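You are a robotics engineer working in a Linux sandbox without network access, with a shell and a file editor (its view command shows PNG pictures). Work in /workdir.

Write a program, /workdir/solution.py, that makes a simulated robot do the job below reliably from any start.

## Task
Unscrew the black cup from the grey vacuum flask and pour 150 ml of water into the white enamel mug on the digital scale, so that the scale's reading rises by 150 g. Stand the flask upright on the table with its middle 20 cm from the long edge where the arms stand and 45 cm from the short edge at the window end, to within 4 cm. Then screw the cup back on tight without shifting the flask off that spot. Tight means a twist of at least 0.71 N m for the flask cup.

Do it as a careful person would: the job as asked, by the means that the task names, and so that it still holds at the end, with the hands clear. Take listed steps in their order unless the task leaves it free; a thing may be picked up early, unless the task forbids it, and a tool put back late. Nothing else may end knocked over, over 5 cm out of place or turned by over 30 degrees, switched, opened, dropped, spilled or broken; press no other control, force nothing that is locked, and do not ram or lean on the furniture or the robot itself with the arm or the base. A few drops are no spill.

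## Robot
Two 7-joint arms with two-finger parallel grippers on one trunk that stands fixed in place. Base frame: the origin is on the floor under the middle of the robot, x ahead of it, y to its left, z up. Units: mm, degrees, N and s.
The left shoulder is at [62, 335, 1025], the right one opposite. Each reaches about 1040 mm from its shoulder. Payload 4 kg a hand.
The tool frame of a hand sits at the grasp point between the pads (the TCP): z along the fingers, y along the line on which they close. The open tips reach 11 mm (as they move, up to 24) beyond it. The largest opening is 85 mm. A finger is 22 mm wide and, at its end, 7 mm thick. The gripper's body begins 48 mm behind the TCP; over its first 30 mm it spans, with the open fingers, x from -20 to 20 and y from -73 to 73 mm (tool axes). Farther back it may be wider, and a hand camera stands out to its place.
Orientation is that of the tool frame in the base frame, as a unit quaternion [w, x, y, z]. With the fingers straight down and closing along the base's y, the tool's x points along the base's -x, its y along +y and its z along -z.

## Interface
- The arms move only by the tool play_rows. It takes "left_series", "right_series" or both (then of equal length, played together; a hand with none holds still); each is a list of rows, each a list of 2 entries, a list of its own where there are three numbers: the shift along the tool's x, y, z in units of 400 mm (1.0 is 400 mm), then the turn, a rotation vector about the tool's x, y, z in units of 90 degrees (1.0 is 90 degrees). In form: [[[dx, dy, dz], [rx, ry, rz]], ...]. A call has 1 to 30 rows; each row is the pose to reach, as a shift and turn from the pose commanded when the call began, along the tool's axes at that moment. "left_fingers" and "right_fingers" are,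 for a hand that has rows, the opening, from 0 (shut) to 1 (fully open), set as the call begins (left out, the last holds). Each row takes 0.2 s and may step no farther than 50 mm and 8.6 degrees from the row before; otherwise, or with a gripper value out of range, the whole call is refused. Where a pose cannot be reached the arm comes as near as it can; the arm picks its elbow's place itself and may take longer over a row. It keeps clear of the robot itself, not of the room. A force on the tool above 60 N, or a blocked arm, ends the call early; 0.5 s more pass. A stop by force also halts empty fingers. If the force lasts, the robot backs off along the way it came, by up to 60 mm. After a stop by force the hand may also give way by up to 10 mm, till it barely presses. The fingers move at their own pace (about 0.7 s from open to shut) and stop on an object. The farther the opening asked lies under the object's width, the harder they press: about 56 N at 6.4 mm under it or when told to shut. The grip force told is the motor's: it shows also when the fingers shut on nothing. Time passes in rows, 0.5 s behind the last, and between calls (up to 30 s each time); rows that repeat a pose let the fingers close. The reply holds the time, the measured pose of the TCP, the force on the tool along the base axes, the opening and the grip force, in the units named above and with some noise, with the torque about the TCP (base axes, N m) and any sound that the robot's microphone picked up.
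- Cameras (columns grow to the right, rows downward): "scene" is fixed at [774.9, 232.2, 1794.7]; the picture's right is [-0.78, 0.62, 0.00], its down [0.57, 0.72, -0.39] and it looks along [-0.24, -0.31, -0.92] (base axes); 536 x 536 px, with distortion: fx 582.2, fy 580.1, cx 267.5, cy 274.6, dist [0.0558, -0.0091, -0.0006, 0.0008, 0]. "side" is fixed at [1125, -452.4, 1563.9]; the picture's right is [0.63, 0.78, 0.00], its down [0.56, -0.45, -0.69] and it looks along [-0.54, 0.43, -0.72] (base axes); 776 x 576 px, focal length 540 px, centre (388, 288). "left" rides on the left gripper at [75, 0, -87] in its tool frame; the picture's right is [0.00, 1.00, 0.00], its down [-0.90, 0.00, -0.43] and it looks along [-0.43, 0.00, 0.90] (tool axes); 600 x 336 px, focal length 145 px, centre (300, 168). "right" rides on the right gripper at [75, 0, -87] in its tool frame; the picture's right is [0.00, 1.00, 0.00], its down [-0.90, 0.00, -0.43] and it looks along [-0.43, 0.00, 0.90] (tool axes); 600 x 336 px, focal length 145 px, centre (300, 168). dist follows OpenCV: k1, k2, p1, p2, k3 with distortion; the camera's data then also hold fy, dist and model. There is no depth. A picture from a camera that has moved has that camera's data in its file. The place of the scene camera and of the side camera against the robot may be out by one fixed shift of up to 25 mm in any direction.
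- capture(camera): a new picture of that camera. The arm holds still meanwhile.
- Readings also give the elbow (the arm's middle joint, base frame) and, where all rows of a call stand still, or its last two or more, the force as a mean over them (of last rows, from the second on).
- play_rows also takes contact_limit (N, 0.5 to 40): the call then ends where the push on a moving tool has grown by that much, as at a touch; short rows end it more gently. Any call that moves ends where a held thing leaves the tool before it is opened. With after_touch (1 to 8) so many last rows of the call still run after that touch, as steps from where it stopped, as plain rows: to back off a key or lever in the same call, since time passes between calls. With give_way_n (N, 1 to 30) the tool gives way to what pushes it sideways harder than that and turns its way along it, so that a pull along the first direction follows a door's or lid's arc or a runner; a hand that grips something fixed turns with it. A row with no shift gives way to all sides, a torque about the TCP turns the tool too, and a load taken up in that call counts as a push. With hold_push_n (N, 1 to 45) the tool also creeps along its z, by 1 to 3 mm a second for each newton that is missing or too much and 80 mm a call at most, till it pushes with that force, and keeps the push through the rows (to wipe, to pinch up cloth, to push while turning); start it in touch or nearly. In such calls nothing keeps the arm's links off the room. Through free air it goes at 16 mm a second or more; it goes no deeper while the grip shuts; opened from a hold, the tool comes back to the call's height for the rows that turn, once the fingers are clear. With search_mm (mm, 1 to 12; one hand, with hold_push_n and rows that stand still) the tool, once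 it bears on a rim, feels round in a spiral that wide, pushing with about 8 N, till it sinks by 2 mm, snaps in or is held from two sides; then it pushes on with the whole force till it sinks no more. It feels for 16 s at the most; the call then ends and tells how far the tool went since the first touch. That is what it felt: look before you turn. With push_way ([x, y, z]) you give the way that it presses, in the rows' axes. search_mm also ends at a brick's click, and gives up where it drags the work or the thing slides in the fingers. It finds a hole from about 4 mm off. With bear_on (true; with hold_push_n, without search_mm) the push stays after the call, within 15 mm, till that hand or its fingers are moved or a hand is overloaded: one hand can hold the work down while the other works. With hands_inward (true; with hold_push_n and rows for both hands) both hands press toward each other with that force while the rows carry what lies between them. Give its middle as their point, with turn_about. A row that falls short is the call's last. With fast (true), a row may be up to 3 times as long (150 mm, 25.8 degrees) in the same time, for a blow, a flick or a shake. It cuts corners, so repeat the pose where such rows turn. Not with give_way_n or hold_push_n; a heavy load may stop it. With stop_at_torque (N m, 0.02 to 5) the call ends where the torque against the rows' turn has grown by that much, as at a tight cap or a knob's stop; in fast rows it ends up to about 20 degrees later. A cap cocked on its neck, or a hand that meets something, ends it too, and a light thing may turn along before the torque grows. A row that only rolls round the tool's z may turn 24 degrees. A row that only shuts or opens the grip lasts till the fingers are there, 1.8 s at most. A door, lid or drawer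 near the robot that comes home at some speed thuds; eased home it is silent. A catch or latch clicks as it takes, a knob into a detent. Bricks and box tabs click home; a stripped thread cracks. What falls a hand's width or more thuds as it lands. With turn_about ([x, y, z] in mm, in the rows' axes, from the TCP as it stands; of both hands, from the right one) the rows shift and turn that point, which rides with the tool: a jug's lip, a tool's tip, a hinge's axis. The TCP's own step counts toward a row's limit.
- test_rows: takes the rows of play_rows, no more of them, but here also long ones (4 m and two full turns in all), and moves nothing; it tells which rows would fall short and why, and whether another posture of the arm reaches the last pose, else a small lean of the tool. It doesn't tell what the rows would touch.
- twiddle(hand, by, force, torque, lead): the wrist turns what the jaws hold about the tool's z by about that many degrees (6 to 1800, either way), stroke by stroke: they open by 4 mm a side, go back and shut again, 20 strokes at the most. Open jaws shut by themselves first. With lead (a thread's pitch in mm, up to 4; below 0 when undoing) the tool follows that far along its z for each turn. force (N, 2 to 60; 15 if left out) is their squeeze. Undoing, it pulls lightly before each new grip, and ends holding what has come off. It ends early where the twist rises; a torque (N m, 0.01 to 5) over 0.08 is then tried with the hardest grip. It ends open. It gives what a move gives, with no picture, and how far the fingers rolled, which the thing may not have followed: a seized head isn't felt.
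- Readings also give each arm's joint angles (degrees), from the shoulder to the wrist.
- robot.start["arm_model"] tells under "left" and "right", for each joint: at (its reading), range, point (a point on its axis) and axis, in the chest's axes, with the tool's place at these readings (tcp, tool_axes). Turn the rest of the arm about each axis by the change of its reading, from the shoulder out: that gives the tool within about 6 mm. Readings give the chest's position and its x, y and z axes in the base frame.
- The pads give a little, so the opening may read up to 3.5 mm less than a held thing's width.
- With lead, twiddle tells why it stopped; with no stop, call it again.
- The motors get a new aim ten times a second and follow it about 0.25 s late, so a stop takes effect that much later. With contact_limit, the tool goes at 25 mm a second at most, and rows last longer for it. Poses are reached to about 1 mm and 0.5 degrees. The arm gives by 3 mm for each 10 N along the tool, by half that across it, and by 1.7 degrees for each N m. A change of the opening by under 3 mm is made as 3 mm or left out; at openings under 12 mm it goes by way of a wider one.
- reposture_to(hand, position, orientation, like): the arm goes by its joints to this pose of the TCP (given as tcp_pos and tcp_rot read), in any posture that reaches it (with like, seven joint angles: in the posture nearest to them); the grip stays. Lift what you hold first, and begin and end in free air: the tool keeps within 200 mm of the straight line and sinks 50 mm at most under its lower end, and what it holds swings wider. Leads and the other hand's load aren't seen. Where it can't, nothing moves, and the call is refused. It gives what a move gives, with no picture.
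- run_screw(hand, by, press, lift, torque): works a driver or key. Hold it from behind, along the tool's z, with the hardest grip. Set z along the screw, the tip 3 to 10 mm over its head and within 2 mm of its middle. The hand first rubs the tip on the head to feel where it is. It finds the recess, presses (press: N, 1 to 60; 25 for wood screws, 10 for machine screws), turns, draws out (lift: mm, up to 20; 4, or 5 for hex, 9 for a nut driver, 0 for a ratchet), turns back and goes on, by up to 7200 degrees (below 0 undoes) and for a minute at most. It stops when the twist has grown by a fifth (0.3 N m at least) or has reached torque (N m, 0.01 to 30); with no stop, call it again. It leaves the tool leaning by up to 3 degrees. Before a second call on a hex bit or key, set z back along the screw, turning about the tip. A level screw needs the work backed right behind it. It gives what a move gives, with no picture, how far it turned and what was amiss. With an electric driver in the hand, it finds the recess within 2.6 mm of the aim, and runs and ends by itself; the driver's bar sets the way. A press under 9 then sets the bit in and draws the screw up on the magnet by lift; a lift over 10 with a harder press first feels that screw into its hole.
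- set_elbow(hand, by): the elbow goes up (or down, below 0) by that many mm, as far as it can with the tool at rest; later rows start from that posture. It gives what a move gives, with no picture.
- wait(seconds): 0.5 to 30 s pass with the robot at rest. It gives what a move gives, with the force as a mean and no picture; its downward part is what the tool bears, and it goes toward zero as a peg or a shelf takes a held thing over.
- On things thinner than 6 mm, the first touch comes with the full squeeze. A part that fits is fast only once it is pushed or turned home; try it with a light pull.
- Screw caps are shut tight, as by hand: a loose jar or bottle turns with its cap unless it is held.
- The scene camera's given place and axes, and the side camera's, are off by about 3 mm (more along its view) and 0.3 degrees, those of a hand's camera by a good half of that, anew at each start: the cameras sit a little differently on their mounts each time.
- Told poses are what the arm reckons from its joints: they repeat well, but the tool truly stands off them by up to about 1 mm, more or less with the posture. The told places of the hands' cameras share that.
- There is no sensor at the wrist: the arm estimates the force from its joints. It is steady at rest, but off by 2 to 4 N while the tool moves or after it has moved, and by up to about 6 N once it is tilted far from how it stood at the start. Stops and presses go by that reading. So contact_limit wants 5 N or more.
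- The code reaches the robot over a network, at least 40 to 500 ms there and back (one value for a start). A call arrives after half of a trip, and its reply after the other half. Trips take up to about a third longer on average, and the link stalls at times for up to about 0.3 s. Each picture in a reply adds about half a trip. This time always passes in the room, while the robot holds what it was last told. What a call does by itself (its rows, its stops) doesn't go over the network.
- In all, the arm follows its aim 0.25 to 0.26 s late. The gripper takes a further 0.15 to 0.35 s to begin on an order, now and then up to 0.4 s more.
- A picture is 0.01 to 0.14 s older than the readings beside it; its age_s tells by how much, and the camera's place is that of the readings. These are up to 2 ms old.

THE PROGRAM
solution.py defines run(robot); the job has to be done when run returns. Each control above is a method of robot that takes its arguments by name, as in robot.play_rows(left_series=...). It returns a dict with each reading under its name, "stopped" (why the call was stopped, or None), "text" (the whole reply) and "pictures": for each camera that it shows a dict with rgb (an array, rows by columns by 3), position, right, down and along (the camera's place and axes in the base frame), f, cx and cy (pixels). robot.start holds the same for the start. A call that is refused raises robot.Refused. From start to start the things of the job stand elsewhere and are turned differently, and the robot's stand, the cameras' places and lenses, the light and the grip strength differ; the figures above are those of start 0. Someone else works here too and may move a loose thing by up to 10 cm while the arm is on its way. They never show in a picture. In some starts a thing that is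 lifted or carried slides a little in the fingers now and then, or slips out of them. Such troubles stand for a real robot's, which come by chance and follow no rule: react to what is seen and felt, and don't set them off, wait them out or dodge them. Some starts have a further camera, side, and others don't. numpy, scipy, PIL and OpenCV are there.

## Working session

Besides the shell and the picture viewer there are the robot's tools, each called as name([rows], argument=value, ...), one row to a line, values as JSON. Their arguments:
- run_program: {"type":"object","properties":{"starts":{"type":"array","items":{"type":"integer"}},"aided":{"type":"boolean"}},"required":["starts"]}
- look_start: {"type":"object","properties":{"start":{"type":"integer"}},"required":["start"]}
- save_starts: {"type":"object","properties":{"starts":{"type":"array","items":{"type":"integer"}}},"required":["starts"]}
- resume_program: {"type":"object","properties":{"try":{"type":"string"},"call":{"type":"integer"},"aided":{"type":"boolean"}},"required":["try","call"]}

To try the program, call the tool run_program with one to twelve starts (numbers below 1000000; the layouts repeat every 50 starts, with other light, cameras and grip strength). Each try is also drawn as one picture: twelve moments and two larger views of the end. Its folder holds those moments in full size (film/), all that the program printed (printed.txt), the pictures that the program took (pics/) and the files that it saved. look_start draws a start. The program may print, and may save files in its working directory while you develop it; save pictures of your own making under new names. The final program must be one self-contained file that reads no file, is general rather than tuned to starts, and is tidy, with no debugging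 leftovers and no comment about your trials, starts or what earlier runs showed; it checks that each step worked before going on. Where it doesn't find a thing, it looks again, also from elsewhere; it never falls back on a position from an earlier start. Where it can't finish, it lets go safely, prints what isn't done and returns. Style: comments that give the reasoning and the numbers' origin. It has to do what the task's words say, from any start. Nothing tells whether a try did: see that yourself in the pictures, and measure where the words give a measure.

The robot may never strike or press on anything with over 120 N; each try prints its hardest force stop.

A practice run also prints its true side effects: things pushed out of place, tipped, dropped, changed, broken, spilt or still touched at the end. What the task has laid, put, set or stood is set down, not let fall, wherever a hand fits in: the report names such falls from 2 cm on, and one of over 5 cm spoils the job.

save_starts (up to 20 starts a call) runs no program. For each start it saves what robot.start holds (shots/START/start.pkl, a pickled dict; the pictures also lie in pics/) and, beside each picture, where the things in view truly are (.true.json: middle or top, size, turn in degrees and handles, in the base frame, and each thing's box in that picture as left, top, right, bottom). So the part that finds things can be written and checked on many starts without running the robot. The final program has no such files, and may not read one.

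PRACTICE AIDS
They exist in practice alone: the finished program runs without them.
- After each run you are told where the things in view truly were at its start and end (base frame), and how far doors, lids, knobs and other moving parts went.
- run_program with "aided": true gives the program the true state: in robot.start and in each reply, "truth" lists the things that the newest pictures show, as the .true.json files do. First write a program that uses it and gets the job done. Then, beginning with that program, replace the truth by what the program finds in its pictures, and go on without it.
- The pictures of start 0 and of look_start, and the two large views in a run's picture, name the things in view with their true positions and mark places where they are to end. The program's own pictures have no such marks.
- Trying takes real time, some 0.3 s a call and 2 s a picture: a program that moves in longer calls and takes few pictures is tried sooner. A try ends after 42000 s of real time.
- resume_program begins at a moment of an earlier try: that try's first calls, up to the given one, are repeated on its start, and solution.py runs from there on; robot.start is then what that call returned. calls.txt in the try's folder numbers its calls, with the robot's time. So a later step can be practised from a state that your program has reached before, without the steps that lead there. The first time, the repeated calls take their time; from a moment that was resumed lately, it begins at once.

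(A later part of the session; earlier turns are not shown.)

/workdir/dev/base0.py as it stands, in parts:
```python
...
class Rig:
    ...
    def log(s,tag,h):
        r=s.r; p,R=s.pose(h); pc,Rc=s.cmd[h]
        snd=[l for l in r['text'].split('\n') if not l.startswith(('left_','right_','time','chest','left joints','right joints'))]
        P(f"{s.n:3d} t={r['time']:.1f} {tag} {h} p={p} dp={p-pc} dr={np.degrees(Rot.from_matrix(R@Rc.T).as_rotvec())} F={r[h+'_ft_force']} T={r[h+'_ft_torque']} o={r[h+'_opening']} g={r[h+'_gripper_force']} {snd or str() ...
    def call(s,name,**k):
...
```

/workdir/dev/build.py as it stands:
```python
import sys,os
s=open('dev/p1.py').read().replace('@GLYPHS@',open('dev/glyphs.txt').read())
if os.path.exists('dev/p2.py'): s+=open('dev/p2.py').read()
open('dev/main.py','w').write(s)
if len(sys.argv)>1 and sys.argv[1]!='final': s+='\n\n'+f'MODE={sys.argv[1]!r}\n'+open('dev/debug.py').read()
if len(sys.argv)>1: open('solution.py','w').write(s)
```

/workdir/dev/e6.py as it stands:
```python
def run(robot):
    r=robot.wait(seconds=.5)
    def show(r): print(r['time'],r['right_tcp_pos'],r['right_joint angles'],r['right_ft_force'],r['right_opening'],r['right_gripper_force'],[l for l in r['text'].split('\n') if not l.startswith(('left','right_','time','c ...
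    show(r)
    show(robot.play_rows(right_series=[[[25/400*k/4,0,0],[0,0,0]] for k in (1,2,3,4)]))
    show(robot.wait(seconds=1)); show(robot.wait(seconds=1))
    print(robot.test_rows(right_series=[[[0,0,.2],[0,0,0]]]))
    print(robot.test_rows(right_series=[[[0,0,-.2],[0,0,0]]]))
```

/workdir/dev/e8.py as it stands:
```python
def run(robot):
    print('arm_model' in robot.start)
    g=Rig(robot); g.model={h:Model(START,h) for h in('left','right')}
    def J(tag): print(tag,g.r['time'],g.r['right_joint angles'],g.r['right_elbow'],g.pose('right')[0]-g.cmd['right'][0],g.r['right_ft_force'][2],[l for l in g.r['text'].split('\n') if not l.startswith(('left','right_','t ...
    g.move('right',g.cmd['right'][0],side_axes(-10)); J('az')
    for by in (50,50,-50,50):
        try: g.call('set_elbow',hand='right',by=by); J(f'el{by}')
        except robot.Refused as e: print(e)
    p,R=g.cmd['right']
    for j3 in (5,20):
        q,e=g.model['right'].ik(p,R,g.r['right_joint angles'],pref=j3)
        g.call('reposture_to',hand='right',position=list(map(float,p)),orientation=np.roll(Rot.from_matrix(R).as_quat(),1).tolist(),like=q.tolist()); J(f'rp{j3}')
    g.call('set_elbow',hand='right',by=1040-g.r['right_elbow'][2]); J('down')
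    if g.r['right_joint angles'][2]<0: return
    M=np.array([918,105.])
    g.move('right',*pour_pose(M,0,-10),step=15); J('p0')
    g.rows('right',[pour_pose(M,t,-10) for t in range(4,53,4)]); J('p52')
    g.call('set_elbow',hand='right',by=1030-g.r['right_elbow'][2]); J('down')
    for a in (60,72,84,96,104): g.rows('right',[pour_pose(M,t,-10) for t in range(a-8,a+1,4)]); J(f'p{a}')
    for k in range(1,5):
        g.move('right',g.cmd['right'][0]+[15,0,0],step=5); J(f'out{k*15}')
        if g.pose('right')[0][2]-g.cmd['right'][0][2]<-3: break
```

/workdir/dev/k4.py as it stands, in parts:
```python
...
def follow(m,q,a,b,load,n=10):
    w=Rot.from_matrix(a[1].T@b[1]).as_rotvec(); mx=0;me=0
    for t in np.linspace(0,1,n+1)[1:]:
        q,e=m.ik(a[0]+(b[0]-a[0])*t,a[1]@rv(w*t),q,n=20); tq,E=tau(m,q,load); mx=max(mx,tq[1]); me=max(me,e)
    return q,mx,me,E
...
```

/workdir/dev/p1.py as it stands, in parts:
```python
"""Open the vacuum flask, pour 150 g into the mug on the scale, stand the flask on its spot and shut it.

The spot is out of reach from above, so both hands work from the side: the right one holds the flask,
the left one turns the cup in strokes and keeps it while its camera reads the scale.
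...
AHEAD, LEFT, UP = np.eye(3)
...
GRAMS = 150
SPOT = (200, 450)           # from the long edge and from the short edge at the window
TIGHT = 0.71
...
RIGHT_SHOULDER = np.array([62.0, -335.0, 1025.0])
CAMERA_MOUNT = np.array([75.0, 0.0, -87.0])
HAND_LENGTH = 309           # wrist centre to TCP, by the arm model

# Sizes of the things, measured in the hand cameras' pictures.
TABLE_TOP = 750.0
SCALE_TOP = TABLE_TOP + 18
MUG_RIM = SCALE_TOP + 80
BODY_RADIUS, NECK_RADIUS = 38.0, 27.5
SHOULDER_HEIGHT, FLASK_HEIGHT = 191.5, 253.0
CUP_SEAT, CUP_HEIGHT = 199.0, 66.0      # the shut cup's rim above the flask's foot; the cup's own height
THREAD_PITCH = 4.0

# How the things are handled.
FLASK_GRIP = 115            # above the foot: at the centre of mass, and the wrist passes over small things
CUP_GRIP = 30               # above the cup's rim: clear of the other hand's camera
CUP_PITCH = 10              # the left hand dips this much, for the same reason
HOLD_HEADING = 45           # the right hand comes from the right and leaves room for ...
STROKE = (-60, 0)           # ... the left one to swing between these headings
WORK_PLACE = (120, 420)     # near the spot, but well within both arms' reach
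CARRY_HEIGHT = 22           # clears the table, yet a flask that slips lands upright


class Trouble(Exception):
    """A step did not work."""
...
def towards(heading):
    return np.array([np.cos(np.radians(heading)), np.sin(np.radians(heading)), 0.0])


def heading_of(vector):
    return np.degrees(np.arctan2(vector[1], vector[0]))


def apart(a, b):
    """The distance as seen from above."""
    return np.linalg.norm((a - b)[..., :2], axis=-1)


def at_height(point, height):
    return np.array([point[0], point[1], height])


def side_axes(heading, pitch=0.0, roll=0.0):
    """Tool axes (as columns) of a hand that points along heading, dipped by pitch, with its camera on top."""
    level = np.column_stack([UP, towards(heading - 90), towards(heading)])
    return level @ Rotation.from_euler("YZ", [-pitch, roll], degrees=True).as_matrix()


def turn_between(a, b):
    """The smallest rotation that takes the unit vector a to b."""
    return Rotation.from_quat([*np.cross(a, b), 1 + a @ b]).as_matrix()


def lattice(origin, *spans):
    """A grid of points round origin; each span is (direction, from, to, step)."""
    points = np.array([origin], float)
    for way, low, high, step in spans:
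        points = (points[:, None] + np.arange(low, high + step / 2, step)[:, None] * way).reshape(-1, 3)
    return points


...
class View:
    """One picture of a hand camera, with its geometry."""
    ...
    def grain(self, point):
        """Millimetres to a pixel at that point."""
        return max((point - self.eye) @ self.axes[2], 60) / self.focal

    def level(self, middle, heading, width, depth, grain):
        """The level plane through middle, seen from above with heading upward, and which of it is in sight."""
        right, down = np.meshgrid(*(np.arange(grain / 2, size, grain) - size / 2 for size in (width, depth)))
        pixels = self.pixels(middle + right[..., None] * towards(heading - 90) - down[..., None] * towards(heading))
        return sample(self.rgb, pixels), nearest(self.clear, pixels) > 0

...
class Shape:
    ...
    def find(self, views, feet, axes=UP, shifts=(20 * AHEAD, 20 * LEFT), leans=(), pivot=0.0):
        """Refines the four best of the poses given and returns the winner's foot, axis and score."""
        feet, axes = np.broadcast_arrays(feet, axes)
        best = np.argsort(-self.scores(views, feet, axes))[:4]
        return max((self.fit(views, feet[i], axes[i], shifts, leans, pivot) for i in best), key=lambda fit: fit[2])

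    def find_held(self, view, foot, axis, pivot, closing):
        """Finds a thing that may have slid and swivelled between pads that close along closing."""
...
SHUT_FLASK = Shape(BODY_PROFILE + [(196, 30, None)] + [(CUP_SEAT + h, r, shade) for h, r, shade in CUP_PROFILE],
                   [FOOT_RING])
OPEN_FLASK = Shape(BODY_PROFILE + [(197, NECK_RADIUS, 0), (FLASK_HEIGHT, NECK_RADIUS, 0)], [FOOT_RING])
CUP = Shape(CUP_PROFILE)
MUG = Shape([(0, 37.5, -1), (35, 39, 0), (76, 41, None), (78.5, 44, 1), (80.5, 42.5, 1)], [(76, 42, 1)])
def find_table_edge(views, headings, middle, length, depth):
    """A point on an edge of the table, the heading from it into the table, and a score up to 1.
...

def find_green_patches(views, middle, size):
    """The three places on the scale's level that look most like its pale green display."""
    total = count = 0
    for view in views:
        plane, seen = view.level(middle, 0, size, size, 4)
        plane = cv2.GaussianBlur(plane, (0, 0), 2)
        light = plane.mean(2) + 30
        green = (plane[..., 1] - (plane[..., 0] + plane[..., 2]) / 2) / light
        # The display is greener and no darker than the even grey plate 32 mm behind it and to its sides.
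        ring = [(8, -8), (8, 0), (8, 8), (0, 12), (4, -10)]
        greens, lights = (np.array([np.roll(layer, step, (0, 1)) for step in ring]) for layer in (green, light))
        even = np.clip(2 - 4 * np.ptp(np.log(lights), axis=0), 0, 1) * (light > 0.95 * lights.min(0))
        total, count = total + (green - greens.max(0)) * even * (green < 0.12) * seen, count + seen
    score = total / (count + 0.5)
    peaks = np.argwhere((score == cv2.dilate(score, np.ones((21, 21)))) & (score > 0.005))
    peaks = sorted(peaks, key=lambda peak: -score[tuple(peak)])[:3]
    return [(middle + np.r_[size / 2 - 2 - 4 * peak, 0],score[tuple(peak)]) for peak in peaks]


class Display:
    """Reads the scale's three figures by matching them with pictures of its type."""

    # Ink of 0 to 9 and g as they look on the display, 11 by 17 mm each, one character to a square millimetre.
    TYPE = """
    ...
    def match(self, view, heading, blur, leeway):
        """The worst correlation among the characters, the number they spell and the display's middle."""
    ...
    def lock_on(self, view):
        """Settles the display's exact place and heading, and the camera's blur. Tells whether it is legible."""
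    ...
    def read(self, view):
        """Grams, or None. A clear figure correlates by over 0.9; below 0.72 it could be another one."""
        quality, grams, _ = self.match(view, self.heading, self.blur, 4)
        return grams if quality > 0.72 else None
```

```bash
cd /workdir; python3 - <<'E'
s=open('dev/p1.py').read()
a=s.index('def find_green_patches'); b=s.index('class Display')
new='''def find_mug(views, display):
    """The mug's foot and a score. It stands on the scale's plate, behind the display."""
    foot, _, score = MUG.find(views, lattice(display, (AHEAD, 40, 180, 2.5), (LEFT, -90, 90, 2.5)))
    return foot, score


def find_display(views, middle, size):
    """The place near middle that looks most like the scale's pale green display with the mug behind it, or None."""
    total = count = 0
    for view in views:
        plane, seen = view.level(middle, 0, size, size, 4)
        plane = cv2.GaussianBlur(plane, (0, 0), 2)
        light = plane.mean(2) + 30
        green = (plane[..., 1] - (plane[..., 0] + plane[..., 2]) / 2) / light
        # It is about 0.03 greener, and no darker, than the even grey plate 30 to 50 mm behind and beside it.
        ring = [(8, -8), (8, 0), (8, 8), (0, 12), (4, -10)]
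        greens, lights = (np.array([np.roll(layer, step, (0, 1)) for step in ring]) for layer in (green, light))
        even = np.clip(2 - 4 * np.ptp(np.log(lights), axis=0), 0, 1) * (light > 0.95 * lights.min(0))
        total, count = total + (green - greens.max(0)) * even * (green < 0.12) * seen, count + seen
    tint = total / np.maximum(count, 1)
    peaks = np.argwhere((tint == cv2.dilate(tint, np.ones((21, 21)))) & (tint > 0.008))
    best = (None, 0.45)
    for peak in sorted(peaks, key=lambda peak: -tint[tuple(peak)])[:4]:
        display = middle + np.r_[size / 2 - 2 - 4 * peak, 0]
        score = find_mug(views, display)[1] + 10 * min(tint[tuple(peak)], 0.03)
        if score > best[1]:
            best = (display, score)
    return best[0]


'''
s=s[:a]+new+s[b:]
s=s.replace('''CARRY_HEIGHT = 22           # clears the table, yet a flask that slips lands upright
''','''CARRY_HEIGHT = 20           # of the flask's foot above the table
POUR_HEADING = -10          # the flask tips to this hand's left, over the mug and past the display
FIRM = 1.25                 # a reading of twist that is surely above TIGHT: the arms' estimates err by up to 0.4
''')
s=s.replace("HAND_LENGTH = 309           # wrist centre to TCP, by the arm model\n","")
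s=s.replace("THREAD_PITCH = 4.0\n","THREAD_PITCH, THREAD_LENGTH = 4.0, 4.5\n")
open('dev/p1.py','w').write(s)
E
cat > dev/p2.py <<'E'

# ------------------------------------------------------------------------------------------------ moving

class Hand:
    """One arm with its gripper and camera. Rows count from the pose last commanded, which is kept as aim and axes."""

    def __init__(self, robot, name, readings, hands):
        self.robot, self.name, self.readings, self.hands = robot, name, readings, hands
        hands.append(self)
        self.settle()

    def __getitem__(self, reading):
        return self.readings[f"{self.name}_{reading}"]

    def pose(self):
        return np.array(self["tcp_pos"], float), Rotation.from_quat(np.roll(self["tcp_rot"], -1)).as_matrix()

    def settle(self):
        """Takes the measured pose as the commanded one, as it is after a stop and whenever the hand is free."""
        self.aim, self.axes = self.pose()

    def heading(self):
        return heading_of(self.axes[:, 2])

    def lag(self):
        """How far the hand stays above its aim. The arm gives about 1 mm to the newton, so this is its sense of touch."""
        return self["tcp_pos"][2] - self.aim[2]

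    def holds(self):
        """Flask and cup both read 71 to 75 mm in the grip."""
        return 60 < self["opening"] < 79

    def call(self, control, **arguments):
        self.readings.update(getattr(self.robot, control)(**arguments))

    def look(self):
        position, axes = self.pose()
        return View(self.robot.capture(camera=self.name)["pictures"][self.name], position + axes @ CAMERA_MOUNT)

    def play(self, poses, **options):
        """Plays poses (position, axes), one to a row. Tells whether it came to their end."""
        for part in (poses[i:i + 30] for i in range(0, len(poses), 30)):
            rows = [[((position - self.aim) @ self.axes / 400).tolist(),
                     (Rotation.from_matrix(self.axes.T @ axes).as_rotvec() / (np.pi / 2)).tolist()]
                    for position, axes in part]
            self.call("play_rows", **{f"{self.name}_series": rows}, **options)
            self.aim, self.axes = part[-1]
            if self.readings["stopped"] or "out of reach" in self.readings["text"]:
                for hand in self.hands if self.readings["stopped"] else [self]:
                    hand.settle()
                return False
        return True

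    def move(self, position, axes=None, step=30, turn=6, **options):
        """A straight move, by at most step and turn in a row. Tells whether it came to its end."""
        shift = position - self.aim
        spin = Rotation.from_matrix(self.axes.T @ (self.axes if axes is None else axes)).as_rotvec()
        count = int(max(np.linalg.norm(shift) / step, np.degrees(np.linalg.norm(spin)) / turn)) + 1
        return self.play([(self.aim + part * shift, self.axes @ Rotation.from_rotvec(part * spin).as_matrix())
                          for part in np.arange(1, count + 1) / count], **options)

    def go(self, position, axes=None, **pace):
        """A move through free air, which has to arrive."""
        if not self.move(position, axes, **pace) and np.linalg.norm(self.aim - position) > 5:
            raise Trouble(f"the {self.name} hand did not get to {position.round()}: "
                          f"{self.readings['stopped'] or 'out of reach'}")

    def back_off(self, distance, rise=0):
        self.go(self.aim - distance * self.axes[:, 2] + rise * UP, step=20)

    def open(self):
        self.play([(self.aim, self.axes)], **{f"{self.name}_fingers": 1})
        self.settle()

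    def shut(self):
        self.play([(self.aim, self.axes)], **{f"{self.name}_fingers": 0})
        return self.holds()

    def repose(self, position, axes, like):
        self.call("reposture_to", hand=self.name, position=[float(x) for x in position],
                  orientation=np.roll(Rotation.from_matrix(axes).as_quat(), 1).tolist(), like=[float(x) for x in like])
        self.settle()

    def elbow_to(self, height):
        self.call("set_elbow", hand=self.name, by=float(height - self["elbow"][2]))
        self.settle()


# ----------------------------------------------------------------------------------------------- pouring

def pouring_pose(mug, tilt):
    """The flask's foot and frame (x along its axis) at that tilt.

    Up to 45 degrees it tips about its foot; from there on its lip stays 8 mm past the mug's middle,
    so that even a trickle that clings to the neck falls inside, and as low as the flask's shape allows.
    """
    frame = side_axes(POUR_HEADING, 0, -tilt)
    cosine, sine = towards(tilt)[:2]
    bulge = BODY_RADIUS - NECK_RADIUS
    height = max(TABLE_TOP + CARRY_HEIGHT + FLASK_HEIGHT * cosine + bulge * sine,               # foot over the table
                 MUG_RIM + 8 + (FLASK_HEIGHT - SHOULDER_HEIGHT) * cosine + bulge * sine,        # shoulder over the rim
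                 MUG_RIM + (85 * cosine + bulge) / max(sine, 0.7),                              # body over the handle
                 MUG_RIM + 10)
    lip = at_height(mug, height) + np.interp(tilt, (0, 45), (-150, 8)) * towards(POUR_HEADING + 90)
    return lip - FLASK_HEIGHT * frame[:, 0] + NECK_RADIUS * frame[:, 1], frame


def next_step(tilt, times, missing):
    """From the grams missing at each reading: how much farther to tilt, and in how many seconds to tilt back, if soon."""
    period = (times[-1] - times[0]) / (len(times) - 1) if len(times) > 1 else 1.5
    recent = max(2, round(2 / period) + 1)      # the display jitters by 2 g, so the flow is taken over about 2 s
    flow = max(0.0, -np.polyfit(times[-recent:], missing[-recent:], 1)[0]) if len(times) > 1 else 0.0
    # A period is 0.7 s of rows and 2.5 trips, of which 1.5 lie between the picture and the next move.
    delay = 0.6 * (period - 0.7) + 0.3
    seconds = missing[-1] / max(flow, 0.1) - delay
    # Brisk at first, then slow enough that a third of a second makes under 2 g.
    wanted = np.clip(missing[-1] / 4, 4.5, 14)
    grams_per_degree = np.interp(tilt, (60, 70, 76, 80, 86, 92), (5, 11, 22, 32, 32, 16))       # by the flask's bore
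    change = np.clip((wanted * period + 1.5 * (wanted - flow)) / grams_per_degree, -2, 4)
    return change, max(seconds, 0) if seconds < period else None


# ----------------------------------------------------------------------------------------------- the job

class Job:
    """The steps of the task, and what is known about the things."""

    # Where the hands look from first, then if need be: (position, heading, pitch), all in front of the table and
    # above the flask's height. POSTURES are joint angles with the elbow up and the wrist bent up, as side grips need.
    LOOKOUTS = [{"right": ((540, -400, 1090), 20, 10), "left": ((540, 200, 1090), -30, 10)},
                {"right": ((580, -480, 1130), 35, 10), "left": ((560, 60, 1130), -10, 10)},
                {"right": ((540, -260, 1070), 0, 10), "left": ((600, 300, 1070), -50, 10)}]
    POSTURES = {"right": (-20, 20, 0, 130, 0, -40, 0), "left": (20, 20, 0, 130, 0, -40, 0)}

    def __init__(self, robot):
        self.readings, hands = dict(robot.start), []
        self.right, self.left = (Hand(robot, name, self.readings, hands) for name in ("right", "left"))
        self.corner = self.inward = None        # the table's near corner at the window, and the heading into it
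        self.display = self.mug = None
        self.flask, self.shape = None, SHUT_FLASK       # its foot, where it last stood
        self.hold = None                        # its foot and axis in the right tool's frame, while it is gripped
        self.tilt = 0.0

    def on_table(self, depth, along):
        return self.corner + depth * towards(self.inward) + along * towards(self.inward + 90)

    # Looking round.

    def look_out(self, hand, lookout):
        position, heading, pitch = lookout[hand.name]
        hand.repose(position, side_axes(heading, pitch), self.POSTURES[hand.name])
        return hand.look()

    def survey(self):
        """Finds the table's corner, the flask, the display and the mug."""
        for lookout in self.LOOKOUTS:
            views = [self.look_out(hand, lookout) for hand in (self.right, self.left)]
            near, self.inward, near_score = find_table_edge(views, range(-10, 11), at_height((650, 0), TABLE_TOP), 900, 600)
            if near_score < 0.4:
                continue
            inward, along = towards(self.inward), towards(self.inward + 90)
            end, _, end_score = find_table_edge(views[:1], [self.inward + 90], near + 350 * inward - 550 * along, 700, 700)
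            if end_score < 0.4:
                continue
            self.corner = near + ((end - near) @ along) * along
            self.flask = self.on_table(250, 450)
            display = find_display(views[1:], at_height(self.on_table(420, 600), SCALE_TOP), 800)
            if display is not None and self.find_flask(views, 400):
                break
        else:
            raise Trouble("the table's corner, the flask and the scale were not all found")
        self.display = Display(display, self.inward)
        view = self.watch_scale()
        # From outside, the table's front face passes for part of its top; from above the table it is hidden.
        middle = self.on_table(0, (view.eye - self.corner) @ along - 150)
        near, _, near_score = find_table_edge([view], [self.inward], middle, 400, 120)
        if near_score > 0.4:
            self.corner += ((near - self.corner) @ inward) * inward
        self.leave_scale()

    def find_flask(self, views, reach):
        """Looks for the standing flask within reach of where it was. It scores 0.55 or more, other things under 0.4."""
        step = max(reach / 60, views[0].grain(self.flask + FLASK_GRIP * UP))
        feet = lattice(self.flask, (AHEAD, -reach, reach, step), (LEFT, -reach, reach, step))
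        foot, _, score = self.shape.find(views, feet[apart(feet, views[0].eye) > 60])
        if score > 0.42:
            self.flask = foot
        return score > 0.42

    def leave_scale(self):
        """The left hand's waiting place: high beside the display, with the cup upright."""
        self.left.go(self.display.middle + (-40, 110, 300), side_axes(-50, CUP_PITCH))

    def watch_scale(self):
        """Brings the left camera to the display and finds the mug. Returns its view.

        From there a figure is 10 pixels high, the cup hangs 40 mm above the table and the flask has room to pour.
        """
        axes = side_axes(-65, 52)
        for attempt in range(3):
            self.leave_scale()
            self.left.go(self.left.aim + 30 * attempt * AHEAD, side_axes(-65, 40))
            display = find_display([self.left.look()], self.display.middle, 400)
            if display is not None and apart(display, self.display.middle) > 15:
                self.display.middle = display
                self.leave_scale()
            eye = self.display.middle - (100 + 10 * attempt) * towards(-65 - 10 * attempt) + 185 * UP
            self.left.go(eye - axes @ CAMERA_MOUNT, axes, step=20)
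            view = self.left.look()
            if self.display.lock_on(view):
                self.mug, score = find_mug([view], self.display.middle)
                if score > 0.35:
                    return view
        raise Trouble("the scale's display could not be read, or the mug is not on the scale")

    # The flask, in the right hand.

    def grip_flask(self, heading):
        """Closes in on the flask in stages, looking at each: the open fingers clear it by only 4.5 mm a side."""
        hand, axes = self.right, side_axes(heading)
        stages = [(170, 80, 150), (100, 30, 130), (55, 0, 15), (0, 0, 12)]      # stand-off, rise, reach of the search
        for attempt in range(6):
            for distance, rise, reach in stages:
                if distance > apart(hand.aim, self.flask) + 30:
                    continue
                expected = self.flask
                hand.go(self.flask + (FLASK_GRIP + rise) * UP - distance * axes[:, 2], axes, step=30 if rise else 15)
                if not self.find_flask([hand.look()], reach) or apart(self.flask, expected) > 25:
                    break
            else:
                hand.go(self.flask + FLASK_GRIP * UP)
                if hand.shut():
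                    self.hold = (-FLASK_GRIP * AHEAD, AHEAD)
                    return
                hand.open()
            # It is not where it was: withdraw, and look with both cameras.
            hand.back_off(max(0, 170 - apart(hand.aim, expected)), TABLE_TOP + 220 + 20 * attempt - hand.aim[2])
            self.find_flask([hand.look(), self.left.look()], 250)
        raise Trouble("the flask could not be gripped")

    def check_hold(self):
        """Sees how the flask sits in the fingers. Tells whether it is still much as it was gripped."""
        if not self.right.holds():
            return False
        position, axes = self.right.pose()
        foot, axis, score = self.shape.find_held(self.right.look(), position + axes @ self.hold[0], axes @ self.hold[1],
                                                 FLASK_GRIP, axes[:, 1])
        slide = np.linalg.norm(foot + FLASK_GRIP * axis - position)
        lean = np.degrees(np.linalg.norm(axis - axes[:, 0]))
        if score > 0.4 and (slide > 4 or lean > 2):     # anything less is within the fit's own error
            self.hold = ((foot - position) @ axes, axis @ axes)
        return score > 0.4 and slide < 9 and lean < 6

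    def holding_pose(self, foot, frame):
        """The right tool's pose that gives the flask this foot and frame."""
        axes = frame @ turn_between(self.hold[1], AHEAD)
        return foot - axes @ self.hold[0], axes

    def held_foot(self):
        return at_height(self.right.aim + self.right.axes @ self.hold[0], TABLE_TOP)

    def hang_over(self, place, heading):
        """Carries the flask there. Tells whether it came along."""
        # With its elbow up the arm bears the flask out to 860 mm; farther out it can only ease it along the table.
        easing = self.right["elbow"][2] > 1120 and apart(place, RIGHT_SHOULDER) > 860
        foot = at_height(place, TABLE_TOP + (5 if easing else CARRY_HEIGHT))
        arrived = self.right.move(*self.holding_pose(foot, side_axes(heading)), step=10, turn=4)
        return self.check_hold() and arrived

    def carry_flask(self, place, heading):
        """Lifts the flask and brings it over place; if it slides on the way it is stood and gripped anew."""
        for _ in range(5):
            if self.hang_over(self.held_foot(), self.right.heading()) and self.hang_over(place, heading):
                return
            self.stand_flask()
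            self.grip_flask(self.right.heading())
        raise Trouble("the flask does not stay in the fingers")

    def stand_flask(self):
        """Sets the flask down where it hangs, 4 mm past touching so that the table bears it, and lets go."""
        self.flask = self.held_foot()
        if self.right.holds():
            self.right.move(*self.holding_pose(self.flask - 4 * UP, side_axes(self.right.heading())), step=4)
        self.right.open()
        self.hold = None

    def tilt_to(self, tilt, turn=4.0, after=0.0):
        """Tilts the flask by at most turn in a row, beginning after so many seconds."""
        tilts = np.linspace(self.tilt, tilt, int(np.ceil(abs(tilt - self.tilt) / turn - 1e-6)) + 1)[1:]
        tilts = [self.tilt] * round(after / 0.2) + (list(tilts) or [tilt])
        arrived = self.right.play([self.holding_pose(*pouring_pose(self.mug, t)) for t in tilts])
        self.tilt = tilt if arrived else np.degrees(np.arccos(self.right.axes[2, 0]))
        return arrived

    def right_flask(self):
        """Brings the tilted flask upright, with a look at its hold before its foot nears the table."""
        for tilt in (45, 0, 0):
            if self.tilt > tilt:
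                self.tilt_to(tilt)
                self.check_hold()

    # The cup, in the left hand.

    def cup_grip(self, rise):
        """Where the left hand takes the cup when that stands so much above its seat."""
        return self.held_foot() + (CUP_SEAT + rise + CUP_GRIP) * UP

    def grip_cup(self, rise, heading):
        grip, axes = self.cup_grip(rise), side_axes(heading, CUP_PITCH)
        if apart(self.left.aim, grip) > 30:
            self.left.go(grip - 150 * axes[:, 2] + 50 * UP, axes)
            self.left.go(grip - 60 * axes[:, 2])
        self.left.go(grip, axes, step=15, turn=8)
        if not self.left.shut():
            self.left.open()
            raise Trouble("the cup is not on the flask")

    def cup_is_free(self):
        """Pulls by 7 mm. A free cup comes along; a threaded one holds the hand back or lifts the flask."""
        aim, gap = self.left.aim, self.left["tcp_pos"][2] - self.right["tcp_pos"][2]
        self.left.move(aim + 7 * UP, step=3)
        free = self.left["tcp_pos"][2] - self.right["tcp_pos"][2] - gap > 3.5
        if not free:
            self.left.move(aim)
        return free

    def cup_slide(self):
        """How far the cup has slid in the fingers, seen by the hand's own camera."""
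        position, axes = self.left.pose()
        axis = axes @ side_axes(0, CUP_PITCH)[2]
        rim, axis, score = CUP.find_held(self.left.look(), position - CUP_GRIP * axis, axis, CUP_GRIP, axes[:, 1])
        return np.linalg.norm(rim + CUP_GRIP * axis - position) if score > 0.35 and self.left.holds() else np.inf

    def take_cup_off(self):
        """Strokes until the cup is free, then lifts it until its rim is 25 mm above the neck."""
        for stroke in range(1, 17):
            rise = min(THREAD_LENGTH, THREAD_PITCH * stroke * np.ptp(STROKE) / 360)
            self.grip_cup(rise - 0.7, STROKE[0])
            self.left.move(self.cup_grip(rise + 0.8), side_axes(STROKE[1], CUP_PITCH))
            if stroke >= 4 and self.cup_is_free():
                # While the neck is still inside it, a cup that has slid can go back for a new grip.
                if self.left.move(self.cup_grip(40), step=8) and self.cup_slide() < 8:
                    self.left.move(self.cup_grip(FLASK_HEIGHT + 25 - CUP_SEAT), step=8)
                    if self.left.holds():
                        self.shape = OPEN_FLASK
                        return
                if self.left.holds():
                    self.left.move(self.cup_grip(THREAD_LENGTH), step=4)
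            self.left.open()
        raise Trouble("the cup did not come off")

    def sight(self, heading):
        """The right camera's view of the flask's top, level with it from 200 mm off."""
        self.right.go(self.flask + (FLASK_GRIP + 80) * UP - 120 * towards(heading), side_axes(heading))
        return self.right.look()

    def put_cup_on(self):
        """Lowers the cup over the neck and lets go.

        It has under 3 mm of play and may have slid in the fingers. So the right camera sights cup and neck together
        from two sides, and the flask stands free, to give way if they brush.
        """
        hand, hover = self.left, FLASK_HEIGHT + 25
        hand.go(self.flask + (hover + 10 + CUP_GRIP) * UP, side_axes(STROKE[0], CUP_PITCH))
        headings = [0, 60]
        for _ in range(4):
            views = [self.sight(heading) for heading in headings]
            headings = [heading + 5 for heading in headings[::-1]]
            position, axes = hand.pose()
            forward = towards(hand.heading())
            rims = lattice(position - CUP_GRIP * UP, (UP, -30, 8, 2), (forward, -16, 16, 2), (axes[:, 1], -2, 2, 2))
            rim, axis, score = CUP.find(views, rims, UP, 8 * np.eye(3), (0.1 * forward, 0.01 * axes[:, 1]), CUP_GRIP)
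            if score < 0.3 or not self.find_flask(views, 110):
                continue
            upright = turn_between(axis, UP)
            seated = self.flask + upright @ (hand.aim - rim)        # the aim that would put the rim at the foot
            hand.go(seated + (FLASK_HEIGHT + 8) * UP, upright @ hand.axes, step=8)
            if hand.move(seated + (FLASK_HEIGHT - 10) * UP, step=3) and hand.lag() < 4:
                if hand.move(seated + (CUP_SEAT + THREAD_LENGTH - 3) * UP, step=4) and hand.lag() < 8:
                    hand.open()
                    self.shape = SHUT_FLASK
                    return
            hand.go(seated + hover * UP, step=8)
        raise Trouble("the cup did not go over the neck")

    def twist(self):
        """The clockwise twist between the hands, as the mean of both arms' estimates."""
        return (self.left["ft_torque"][2] - self.right["ft_torque"][2]) / 2

    def tighten(self):
        """Strokes until the twist is firm. Tells whether it became so at the thread's end, after about a turn."""
        hand, turned, stiff = self.left, 0.0, 0
        for _ in range(14):
            rise = max(0, THREAD_LENGTH - THREAD_PITCH * turned / 360)
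            self.grip_cup(rise, STROKE[1])
            idle = self.twist()
            # A light push makes the thread catch. The stop comes early and lets the twist go, so small steps follow.
            hand.move(self.cup_grip(rise - 4), side_axes(STROKE[0], CUP_PITCH), stop_at_torque=0.5)
            while hand.heading() > STROKE[0] + 1 and self.twist() - idle < FIRM:
                if not hand.move(hand.aim, side_axes(hand.heading() - 3, CUP_PITCH)):
                    break
            twist = self.twist() - idle
            turned += STROKE[1] - hand.heading()
            hand.open()
            # A weak grip slips before the twist is firm; three strokes like that have done all it can.
            stiff += twist > TIGHT + 0.1
            if twist >= FIRM or stiff == 3:
                return turned > 240
        return False

    # The water.

    def weigh(self):
        """The scale's reading at rest."""
        for _ in range(3):
            grams = [self.display.read(self.left.look()) for _ in range(3)]
            if None not in grams and np.ptp(grams) <= 4:
                return np.mean(grams)
            self.left.call("wait", seconds=1)
        raise Trouble("the scale gives no steady reading")

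    def dose(self, grams, goal):
        """Tilts on, reading the scale after each step, and tilts back in time for the reading to end at goal."""
        times, missing, change, unread = [], [], 0.0, 0
        while self.tilt < 102 and unread < 2:
            if not self.tilt_to(self.tilt + change) or self.right.lag() < -8:
                break
            reading = self.display.read(self.left.look())
            if reading is None or not grams - 8 < reading < grams + 90:
                change, unread = 0.0, unread + 1
                continue
            grams, unread = reading, 0
            times.append(self.readings["time"])
            missing.append(goal - grams)
            change, seconds = next_step(self.tilt, times, missing)
            if seconds is not None:
                self.tilt_to(self.tilt - 12, turn=6, after=seconds)
                return
        self.tilt_to(self.tilt - 12, turn=6)

    # The task's steps.

    def open_flask(self):
        self.survey()
        # A far flask is taken with a straighter wrist, which reaches farther.
        self.grip_flask(np.interp(apart(self.flask, RIGHT_SHOULDER), (750, 900), (HOLD_HEADING, 20)))
        self.carry_flask(self.on_table(*WORK_PLACE), HOLD_HEADING)
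        self.stand_flask()
        self.grip_flask(HOLD_HEADING)
        self.take_cup_off()

    def pour(self):
        self.watch_scale()
        grams = empty = self.weigh()
        self.carry_flask(self.flask, POUR_HEADING)
        # The mug is beyond what the shoulder bears with the elbow up. Swung inward and down, the elbow turns the load
        # onto the joint's bearing. Small steps past its highest place keep the tool steady.
        for _ in range(8):
            if self.right["joint angles"][2] < 15:
                self.right.repose(self.right.aim, self.right.axes, np.add(self.right["joint angles"], (8, 0, 15, 0, 0, 0, 0)))
        self.right.elbow_to(RIGHT_SHOULDER[2])
        self.carry_flask(pouring_pose(self.mug, 0)[0], POUR_HEADING)
        view = self.left.look()
        self.mug, score = find_mug([view], self.display.middle)
        if score < 0.35 or self.display.read(view) is None:
            self.watch_scale()
        try:
            self.right.go(*self.holding_pose(*pouring_pose(self.mug, 0)), step=10)
            self.tilt_to(45)
            self.check_hold()
            self.right.elbow_to(RIGHT_SHOULDER[2])
            for _ in range(4):
                self.dose(grams, empty + GRAMS)
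                grams = self.weigh()
                if grams > empty + GRAMS - 5:
                    break
                self.tilt_to(self.tilt + 10)
        finally:
            self.right_flask()
        print(f"The scale's reading rose by {grams - empty:.0f} g.")
        if abs(grams - empty - GRAMS) > 10:
            raise Trouble(f"{grams - empty:.0f} g were poured")

    def stand_on_spot(self):
        spot = self.on_table(*SPOT)
        for _ in range(3):
            if self.hold is None:
                self.grip_flask(0)
            self.carry_flask(spot, 0)
            self.stand_flask()
            self.right.back_off(60)
            if self.find_flask([self.sight(0)], 110) and apart(self.flask, spot) < 15:
                self.right.elbow_to(1400)
                return
        raise Trouble("the flask does not stand on its spot")

    def shut_flask(self):
        self.leave_scale()
        for attempt in range(3):
            if attempt:     # The thread did not catch, or the cup sits askew: take it off and begin again.
                self.take_cup_off()
                self.stand_flask()
                self.right.back_off(120)
            self.put_cup_on()
            self.grip_flask(HOLD_HEADING)
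            if self.tighten():
                break
        else:
            raise Trouble("the cup did not come tight")
        self.let_go()
        if not self.find_flask([self.right.look()], 60) or apart(self.flask, self.on_table(*SPOT)) > 30:
            raise Trouble("the flask has left its spot")

    def let_go(self):
        """Sets down whatever is held and takes the hands clear."""
        if self.left.holds() and self.shape is OPEN_FLASK:
            # Only at the table's edge can the level hand come low enough to set the cup down.
            place = self.on_table(45, SPOT[1] + 60) + CUP_GRIP * UP
            self.left.move(at_height(place, 1060), side_axes(self.inward, CUP_PITCH))
            self.left.move(place - 3 * UP, step=10, contact_limit=10)
            self.left.open()
            self.left.back_off(130, 20)
        elif self.flask is not None and apart(self.left.aim, self.flask) < 100:
            self.left.open()
            self.left.back_off(130, 20)
        if self.hold is not None:
            self.stand_flask()
        if self.flask is not None and apart(self.right.aim, self.flask) < 100:
            self.right.back_off(140, 20)


def run(robot):
    job = Job(robot)
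    steps = {"unscrew the cup": job.open_flask, f"pour {GRAMS} g": job.pour,
             "stand the flask on its spot": job.stand_on_spot, "screw the cup on tight": job.shut_flask}
    undone = list(steps)
    for name, step in steps.items():
        try:
            step()
            undone.remove(name)
        except (Trouble, robot.Refused) as trouble:
            print(f"Could not {name}: {trouble}")
            if step != job.pour:        # after a failed pour the flask is still put away and shut
                break
    try:
        job.let_go()
    except (Trouble, robot.Refused) as trouble:
        print(f"Could not take the hands clear: {trouble}")
    print("Not done: " + "; ".join(undone) if undone else "All done.")
E
cat > dev/debug.py <<'E'
import json, sys, time, traceback
np.set_printoptions(precision=1, suppress=True, linewidth=250)
def P(*a):
    with open('log.txt','a') as f: print(*a,file=f)
D=dict(n=0,truth={},t0=time.time())
def who():
    f=sys._getframe(2); o=[]
    while f:
        if type(f.f_locals.get('self')).__name__=='Job' and not f.f_code.co_name.startswith(('_','<')): o.append(f.f_code.co_name)
        f=f.f_back
    return '/'.join(o[:2][::-1])
_call=Hand.call
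def _c(self,control,**k):
    _call(self,control,**k); D['n']+=1; r=self.readings
    ex=[l for l in r['text'].split('\n') if not l.startswith(('left_','right_','time','chest','left joints','right joints'))]
    p,R=self.pose(); o=[f'{a}={b}' for a,b in k.items() if not a.endswith('series') and a not in('hand','position','orientation','like')]
    dp=''
    if control=='play_rows': dp=p-self.aim-self.axes@np.array(k[self.name+'_series'][-1][0])*400
    P(f"{D['n']:3d} t={r['time']:.1f} w={time.time()-D['t0']:.0f} {who()} {self.name[0].upper()} {control[:4]} p={p} dp={dp} az={heading_of(R[:,2]):.0f} F={np.array(self['ft_force'])} Tz={r['left_ft_torque'][2]:.2f},{r['right_ft_torque'][2]:.2f} o={self['opening']} J={np.round(self['joint angles']).astype(int)} e={self['elbow'][2]:.0f}",*o,*(['!!']+ex if ex else []))
Hand.call=_c
def _look(self):
    p,R=self.pose(); r=self.robot.capture(camera=self.name); D['n']+=1
    T={t['name']:t for t in r.get('truth',[]) if t['name'] in('vacuum flask','flask cup','enamel mug','digital scale')}; D['truth']=T
    with open('meta.jsonl','a') as f: f.write(json.dumps(dict(cam=self.name,n=D['n'],tag=who(),truth=T,**{k:v for k,v in self.readings.items() if k.endswith(('tcp_pos','tcp_rot','opening'))}))+'\n')
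    return View(r['pictures'][self.name],p+R@CAMERA_MOUNT)
Hand.look=_look
def wrap_find(name):
    fn=getattr(Shape,name)
    def w(self,*a,**k):
        D['depth']=D.get('depth',0)+1; r=fn(self,*a,**k); D['depth']-=1
        if D['depth']==0:
            nm,tn,h={id(SHUT_FLASK):('shut','vacuum flask',126.5),id(OPEN_FLASK):('open','vacuum flask',126.5),id(CUP):('cup','flask cup',33),id(MUG):('mug','',40)}.get(id(self),('?','',0))
            t=D['truth'].get(tn); e=f"err={r[0]+h*r[1]-t['centre']} truetilt={t['tilt']}" if t else ''
            P(f"    FIND{D['n']} {who()} {nm} {name[5:]} {r[0]} tilt={np.degrees(np.arccos(r[1][2])):.1f} s={r[2]:.2f} {e}")
        return r
    setattr(Shape,name,w)
wrap_find('find'); wrap_find('find_held')
def trace(owner,name,extra=lambda *a:''):
    fn=getattr(owner,name) if owner else globals()[name]
    def w(*a,**k):
        r=fn(*a,**k); P(f"    {name.upper()} ->",r if not isinstance(r,View) else '',extra(*a)); return r
    setattr(owner,name,w) if owner else globals().__setitem__(name,w)
for n in('find_table_edge','find_display'): trace(None,n)
trace(None,'next_step',lambda t,ts,m:f'tilt={t:.2f} t={ts[-1]} missing={m[-1]:.1f}')
trace(Display,'lock_on',lambda s,v:(s.middle,s.heading,s.blur,s.match(v,s.heading,s.blur,4)[:2]))
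trace(Display,'read',lambda s,v:f"q={s.match(v,s.heading,s.blur,4)[0]:.2f} n={D['n']}")
for n in('cup_is_free','cup_slide','tighten','weigh'): trace(Job,n)
trace(Job,'check_hold',lambda s:(s.hold[0],s.hold[1]*57.3)); trace(Job,'survey',lambda s:(s.corner,s.inward,s.flask,s.mug))
if MODE=='dry':
    def _dose(self,grams,goal):
        for i in range(25): self.tilt_to(45+i*.4); self.left.call('wait',seconds=.5)
        self.display.read(self.left.look()); D['fake']=150
    Job.dose=_dose
    _weigh=Job.weigh; Job.weigh=lambda s:_weigh(s)+D.get('fake',0)
_run=run
def run(robot):
    try: _run(robot)
    except Exception: print(traceback.format_exc()[-900:])
E
python3 dev/build.py dry; python3 -c "import solution"
```

```text
(no output)
```

run_program(starts=[0,1,11,24], aided=true)

```text
start 0: the program ran to its end; ended at 295 s after 154 calls; force stops 0; side effects: none; picture: runs/012_start0/film.png
truly, at the start (base frame, mm): vacuum flask middle [651.0, -82.0, 876.0], turned 178.0 degrees; enamel mug middle [818.0, 55.0, 808.0], turned -90.0 degrees; work table front top [760.0, -50.0, 750.0], turned -90.0 degrees; flask cup middle [651.0, -82.0, 982.0], turned 178.0 degrees
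truly, at the end (base frame, mm): vacuum flask middle [782.0, -98.0, 876.0], turned 121.0 degrees; enamel mug middle [818.0, 55.0, 808.0], turned -90.0 degrees; work table front top [760.0, -50.0, 750.0], turned -90.0 degrees; flask cup middle [782.0, -98.0, 982.0], turned 110.0 degrees; marker pen middle [675.0, -370.0, 759.0], turned -70.0 degrees; digital scale tare button middle [714.0, 15.0, 769.0], slid to -0.0 (shut 0.0, open 2.0); rag middle [839.0, -380.0, 751.0], its own corners [[786.0, -307.0, 751.0], [795.0, -456.0, 751.0], [799.0, -459.0, 753.0], [786.0, -310.0, 753.0]], 53% lying open; pick-up magnet middle [710.0, -480.0, 785.0], turned -90.0 degrees; digital scale middle [800.0, 70.0, 759.0], turned -90.0 degrees; counting tub middle [1000.0, -250.0, 775.0], turned -87.0 degrees; reject tub middle [1000.0, -435.0, 775.0], turned -94.0 degrees
truly, parts that move: digital scale tare button slides from 0 (shut) to 2 (open) mm: -0 at the start, -0 to -0 on the way, -0 at the end
Could not pour 150 g: the scale's display could not be read, or the mug is not on the scale
Not done: pour 150 g

start 1: the program ran to its end; ended at 305 s after 153 calls; force stops 0; side effects: none; picture: runs/012_start1/film.png
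truly, at the start (base frame, mm): vacuum flask middle [732.0, -201.0, 876.0], turned -115.0 degrees; enamel mug middle [918.0, 5.0, 808.0], turned -90.0 degrees; work table front top [860.0, -100.0, 750.0], turned -90.0 degrees
truly, at the end (base frame, mm): vacuum flask middle [906.0, -151.0, 876.0], turned -161.0 degrees; enamel mug middle [918.0, 5.0, 808.0], turned -90.0 degrees; work table front top [860.0, -100.0, 750.0], turned -90.0 degrees; flask cup middle [906.0, -151.0, 982.0], turned -118.0 degrees; marker pen middle [775.0, -420.0, 759.0], turned -70.0 degrees; digital scale tare button middle [814.0, -35.0, 769.0], slid to -0.0 (shut 0.0, open 2.0); rag middle [939.0, -430.0, 751.0], its own corners [[886.0, -357.0, 751.0], [895.0, -506.0, 751.0], [899.0, -508.0, 753.0], [886.0, -360.0, 753.0]], 53% lying open; pick-up magnet middle [810.0, -530.0, 785.0], turned -90.0 degrees; digital scale middle [900.0, 20.0, 759.0], turned -90.0 degrees; counting tub middle [1100.0, -300.0, 775.0], turned -87.0 degrees; reject tub middle [1100.0, -485.0, 775.0], turned -94.0 degrees
truly, parts that move: digital scale tare button slides from 0 (shut) to 2 (open) mm: -0 at the start, -0 to -0 on the way, -0 at the end
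Could not pour 150 g: the scale's display could not be read, or the mug is not on the scale
Not done: pour 150 g

start 11: the program ran to its end; ended at 304 s after 153 calls; force stops 0; side effects: none; picture: runs/012_start11/film.png
truly, at the start (base frame, mm): vacuum flask middle [801.0, -163.0, 876.0], turned 55.0 degrees; enamel mug middle [918.0, 105.0, 808.0], turned -90.0 degrees; work table front top [860.0, 0.0, 750.0], turned -90.0 degrees
truly, at the end (base frame, mm): vacuum flask middle [902.0, -55.0, 876.0], turned 16.0 degrees; enamel mug middle [918.0, 105.0, 808.0], turned -90.0 degrees; work table front top [860.0, 0.0, 750.0], turned -90.0 degrees; flask cup middle [902.0, -55.0, 982.0], turned 56.0 degrees; marker pen middle [775.0, -320.0, 759.0], turned -70.0 degrees; digital scale tare button middle [814.0, 65.0, 769.0], slid to -0.0 (shut 0.0, open 2.0); rag middle [939.0, -330.0, 751.0], its own corners [[886.0, -257.0, 751.0], [895.0, -406.0, 751.0], [899.0, -409.0, 753.0], [886.0, -260.0, 753.0]], 53% lying open; pick-up magnet middle [810.0, -430.0, 785.0], turned -90.0 degrees; digital scale middle [900.0, 120.0, 759.0], turned -90.0 degrees; counting tub middle [1100.0, -200.0, 775.0], turned -87.0 degrees; reject tub middle [1100.0, -385.0, 775.0], turned -94.0 degrees
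truly, parts that move: digital scale tare button slides from 0 (shut) to 2 (open) mm: -0 at the start, -0 to -0 on the way, -0 at the end
Could not pour 150 g: the scale's display could not be read, or the mug is not on the scale
Not done: pour 150 g

start 24: the program ran to its end; ended at 347 s after 177 calls; force stops 0; side effects: none; picture: runs/012_start24/film.png
truly, at the start (base frame, mm): vacuum flask middle [695.0, -298.0, 876.0], turned -173.0 degrees; enamel mug middle [818.0, 5.0, 808.0], turned -90.0 degrees; work table front top [760.0, -100.0, 750.0], turned -90.0 degrees; flask cup middle [695.0, -298.0, 982.0], turned -173.0 degrees
truly, at the end (base frame, mm): vacuum flask middle [802.0, -145.0, 876.0], turned 147.0 degrees; enamel mug middle [818.0, 5.0, 808.0], turned -90.0 degrees; work table front top [760.0, -100.0, 750.0], turned -90.0 degrees; flask cup middle [802.0, -145.0, 982.0], turned -161.0 degrees; marker pen middle [675.0, -420.0, 759.0], turned -70.0 degrees; digital scale tare button middle [714.0, -35.0, 769.0], slid to -0.0 (shut 0.0, open 2.0); rag middle [839.0, -430.0, 751.0], its own corners [[786.0, -357.0, 751.0], [795.0, -506.0, 751.0], [799.0, -509.0, 753.0], [786.0, -360.0, 753.0]], 53% lying open; digital scale middle [800.0, 20.0, 759.0], turned -90.0 degrees; pick-up magnet middle [710.0, -530.0, 785.0], turned -90.0 degrees; counting tub middle [1000.0, -300.0, 775.0], turned -87.0 degrees; heaped strip middle [932.0, 173.0, 755.0], turned 1.0 degrees; heaped strip middle [928.0, 185.0, 756.0], turned -38.0 degrees; heaped strip middle [935.0, 182.0, 751.0], turned -60.0 degrees; heaped strip middle [931.0, 192.0, 755.0], turned -48.0 degrees; heaped strip middle [940.0, 184.0, 753.0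], turned -38.0 degrees; heaped strip middle [944.0, 189.0, 760.0], turned -53.0 degrees
truly, parts that move: digital scale tare button slides from 0 (shut) to 2 (open) mm: -0 at the start, -0 to -0 on the way, -0 at the end
Could not pour 150 g: the scale's display could not be read, or the mug is not on the scale
Not done: pour 150 g
```

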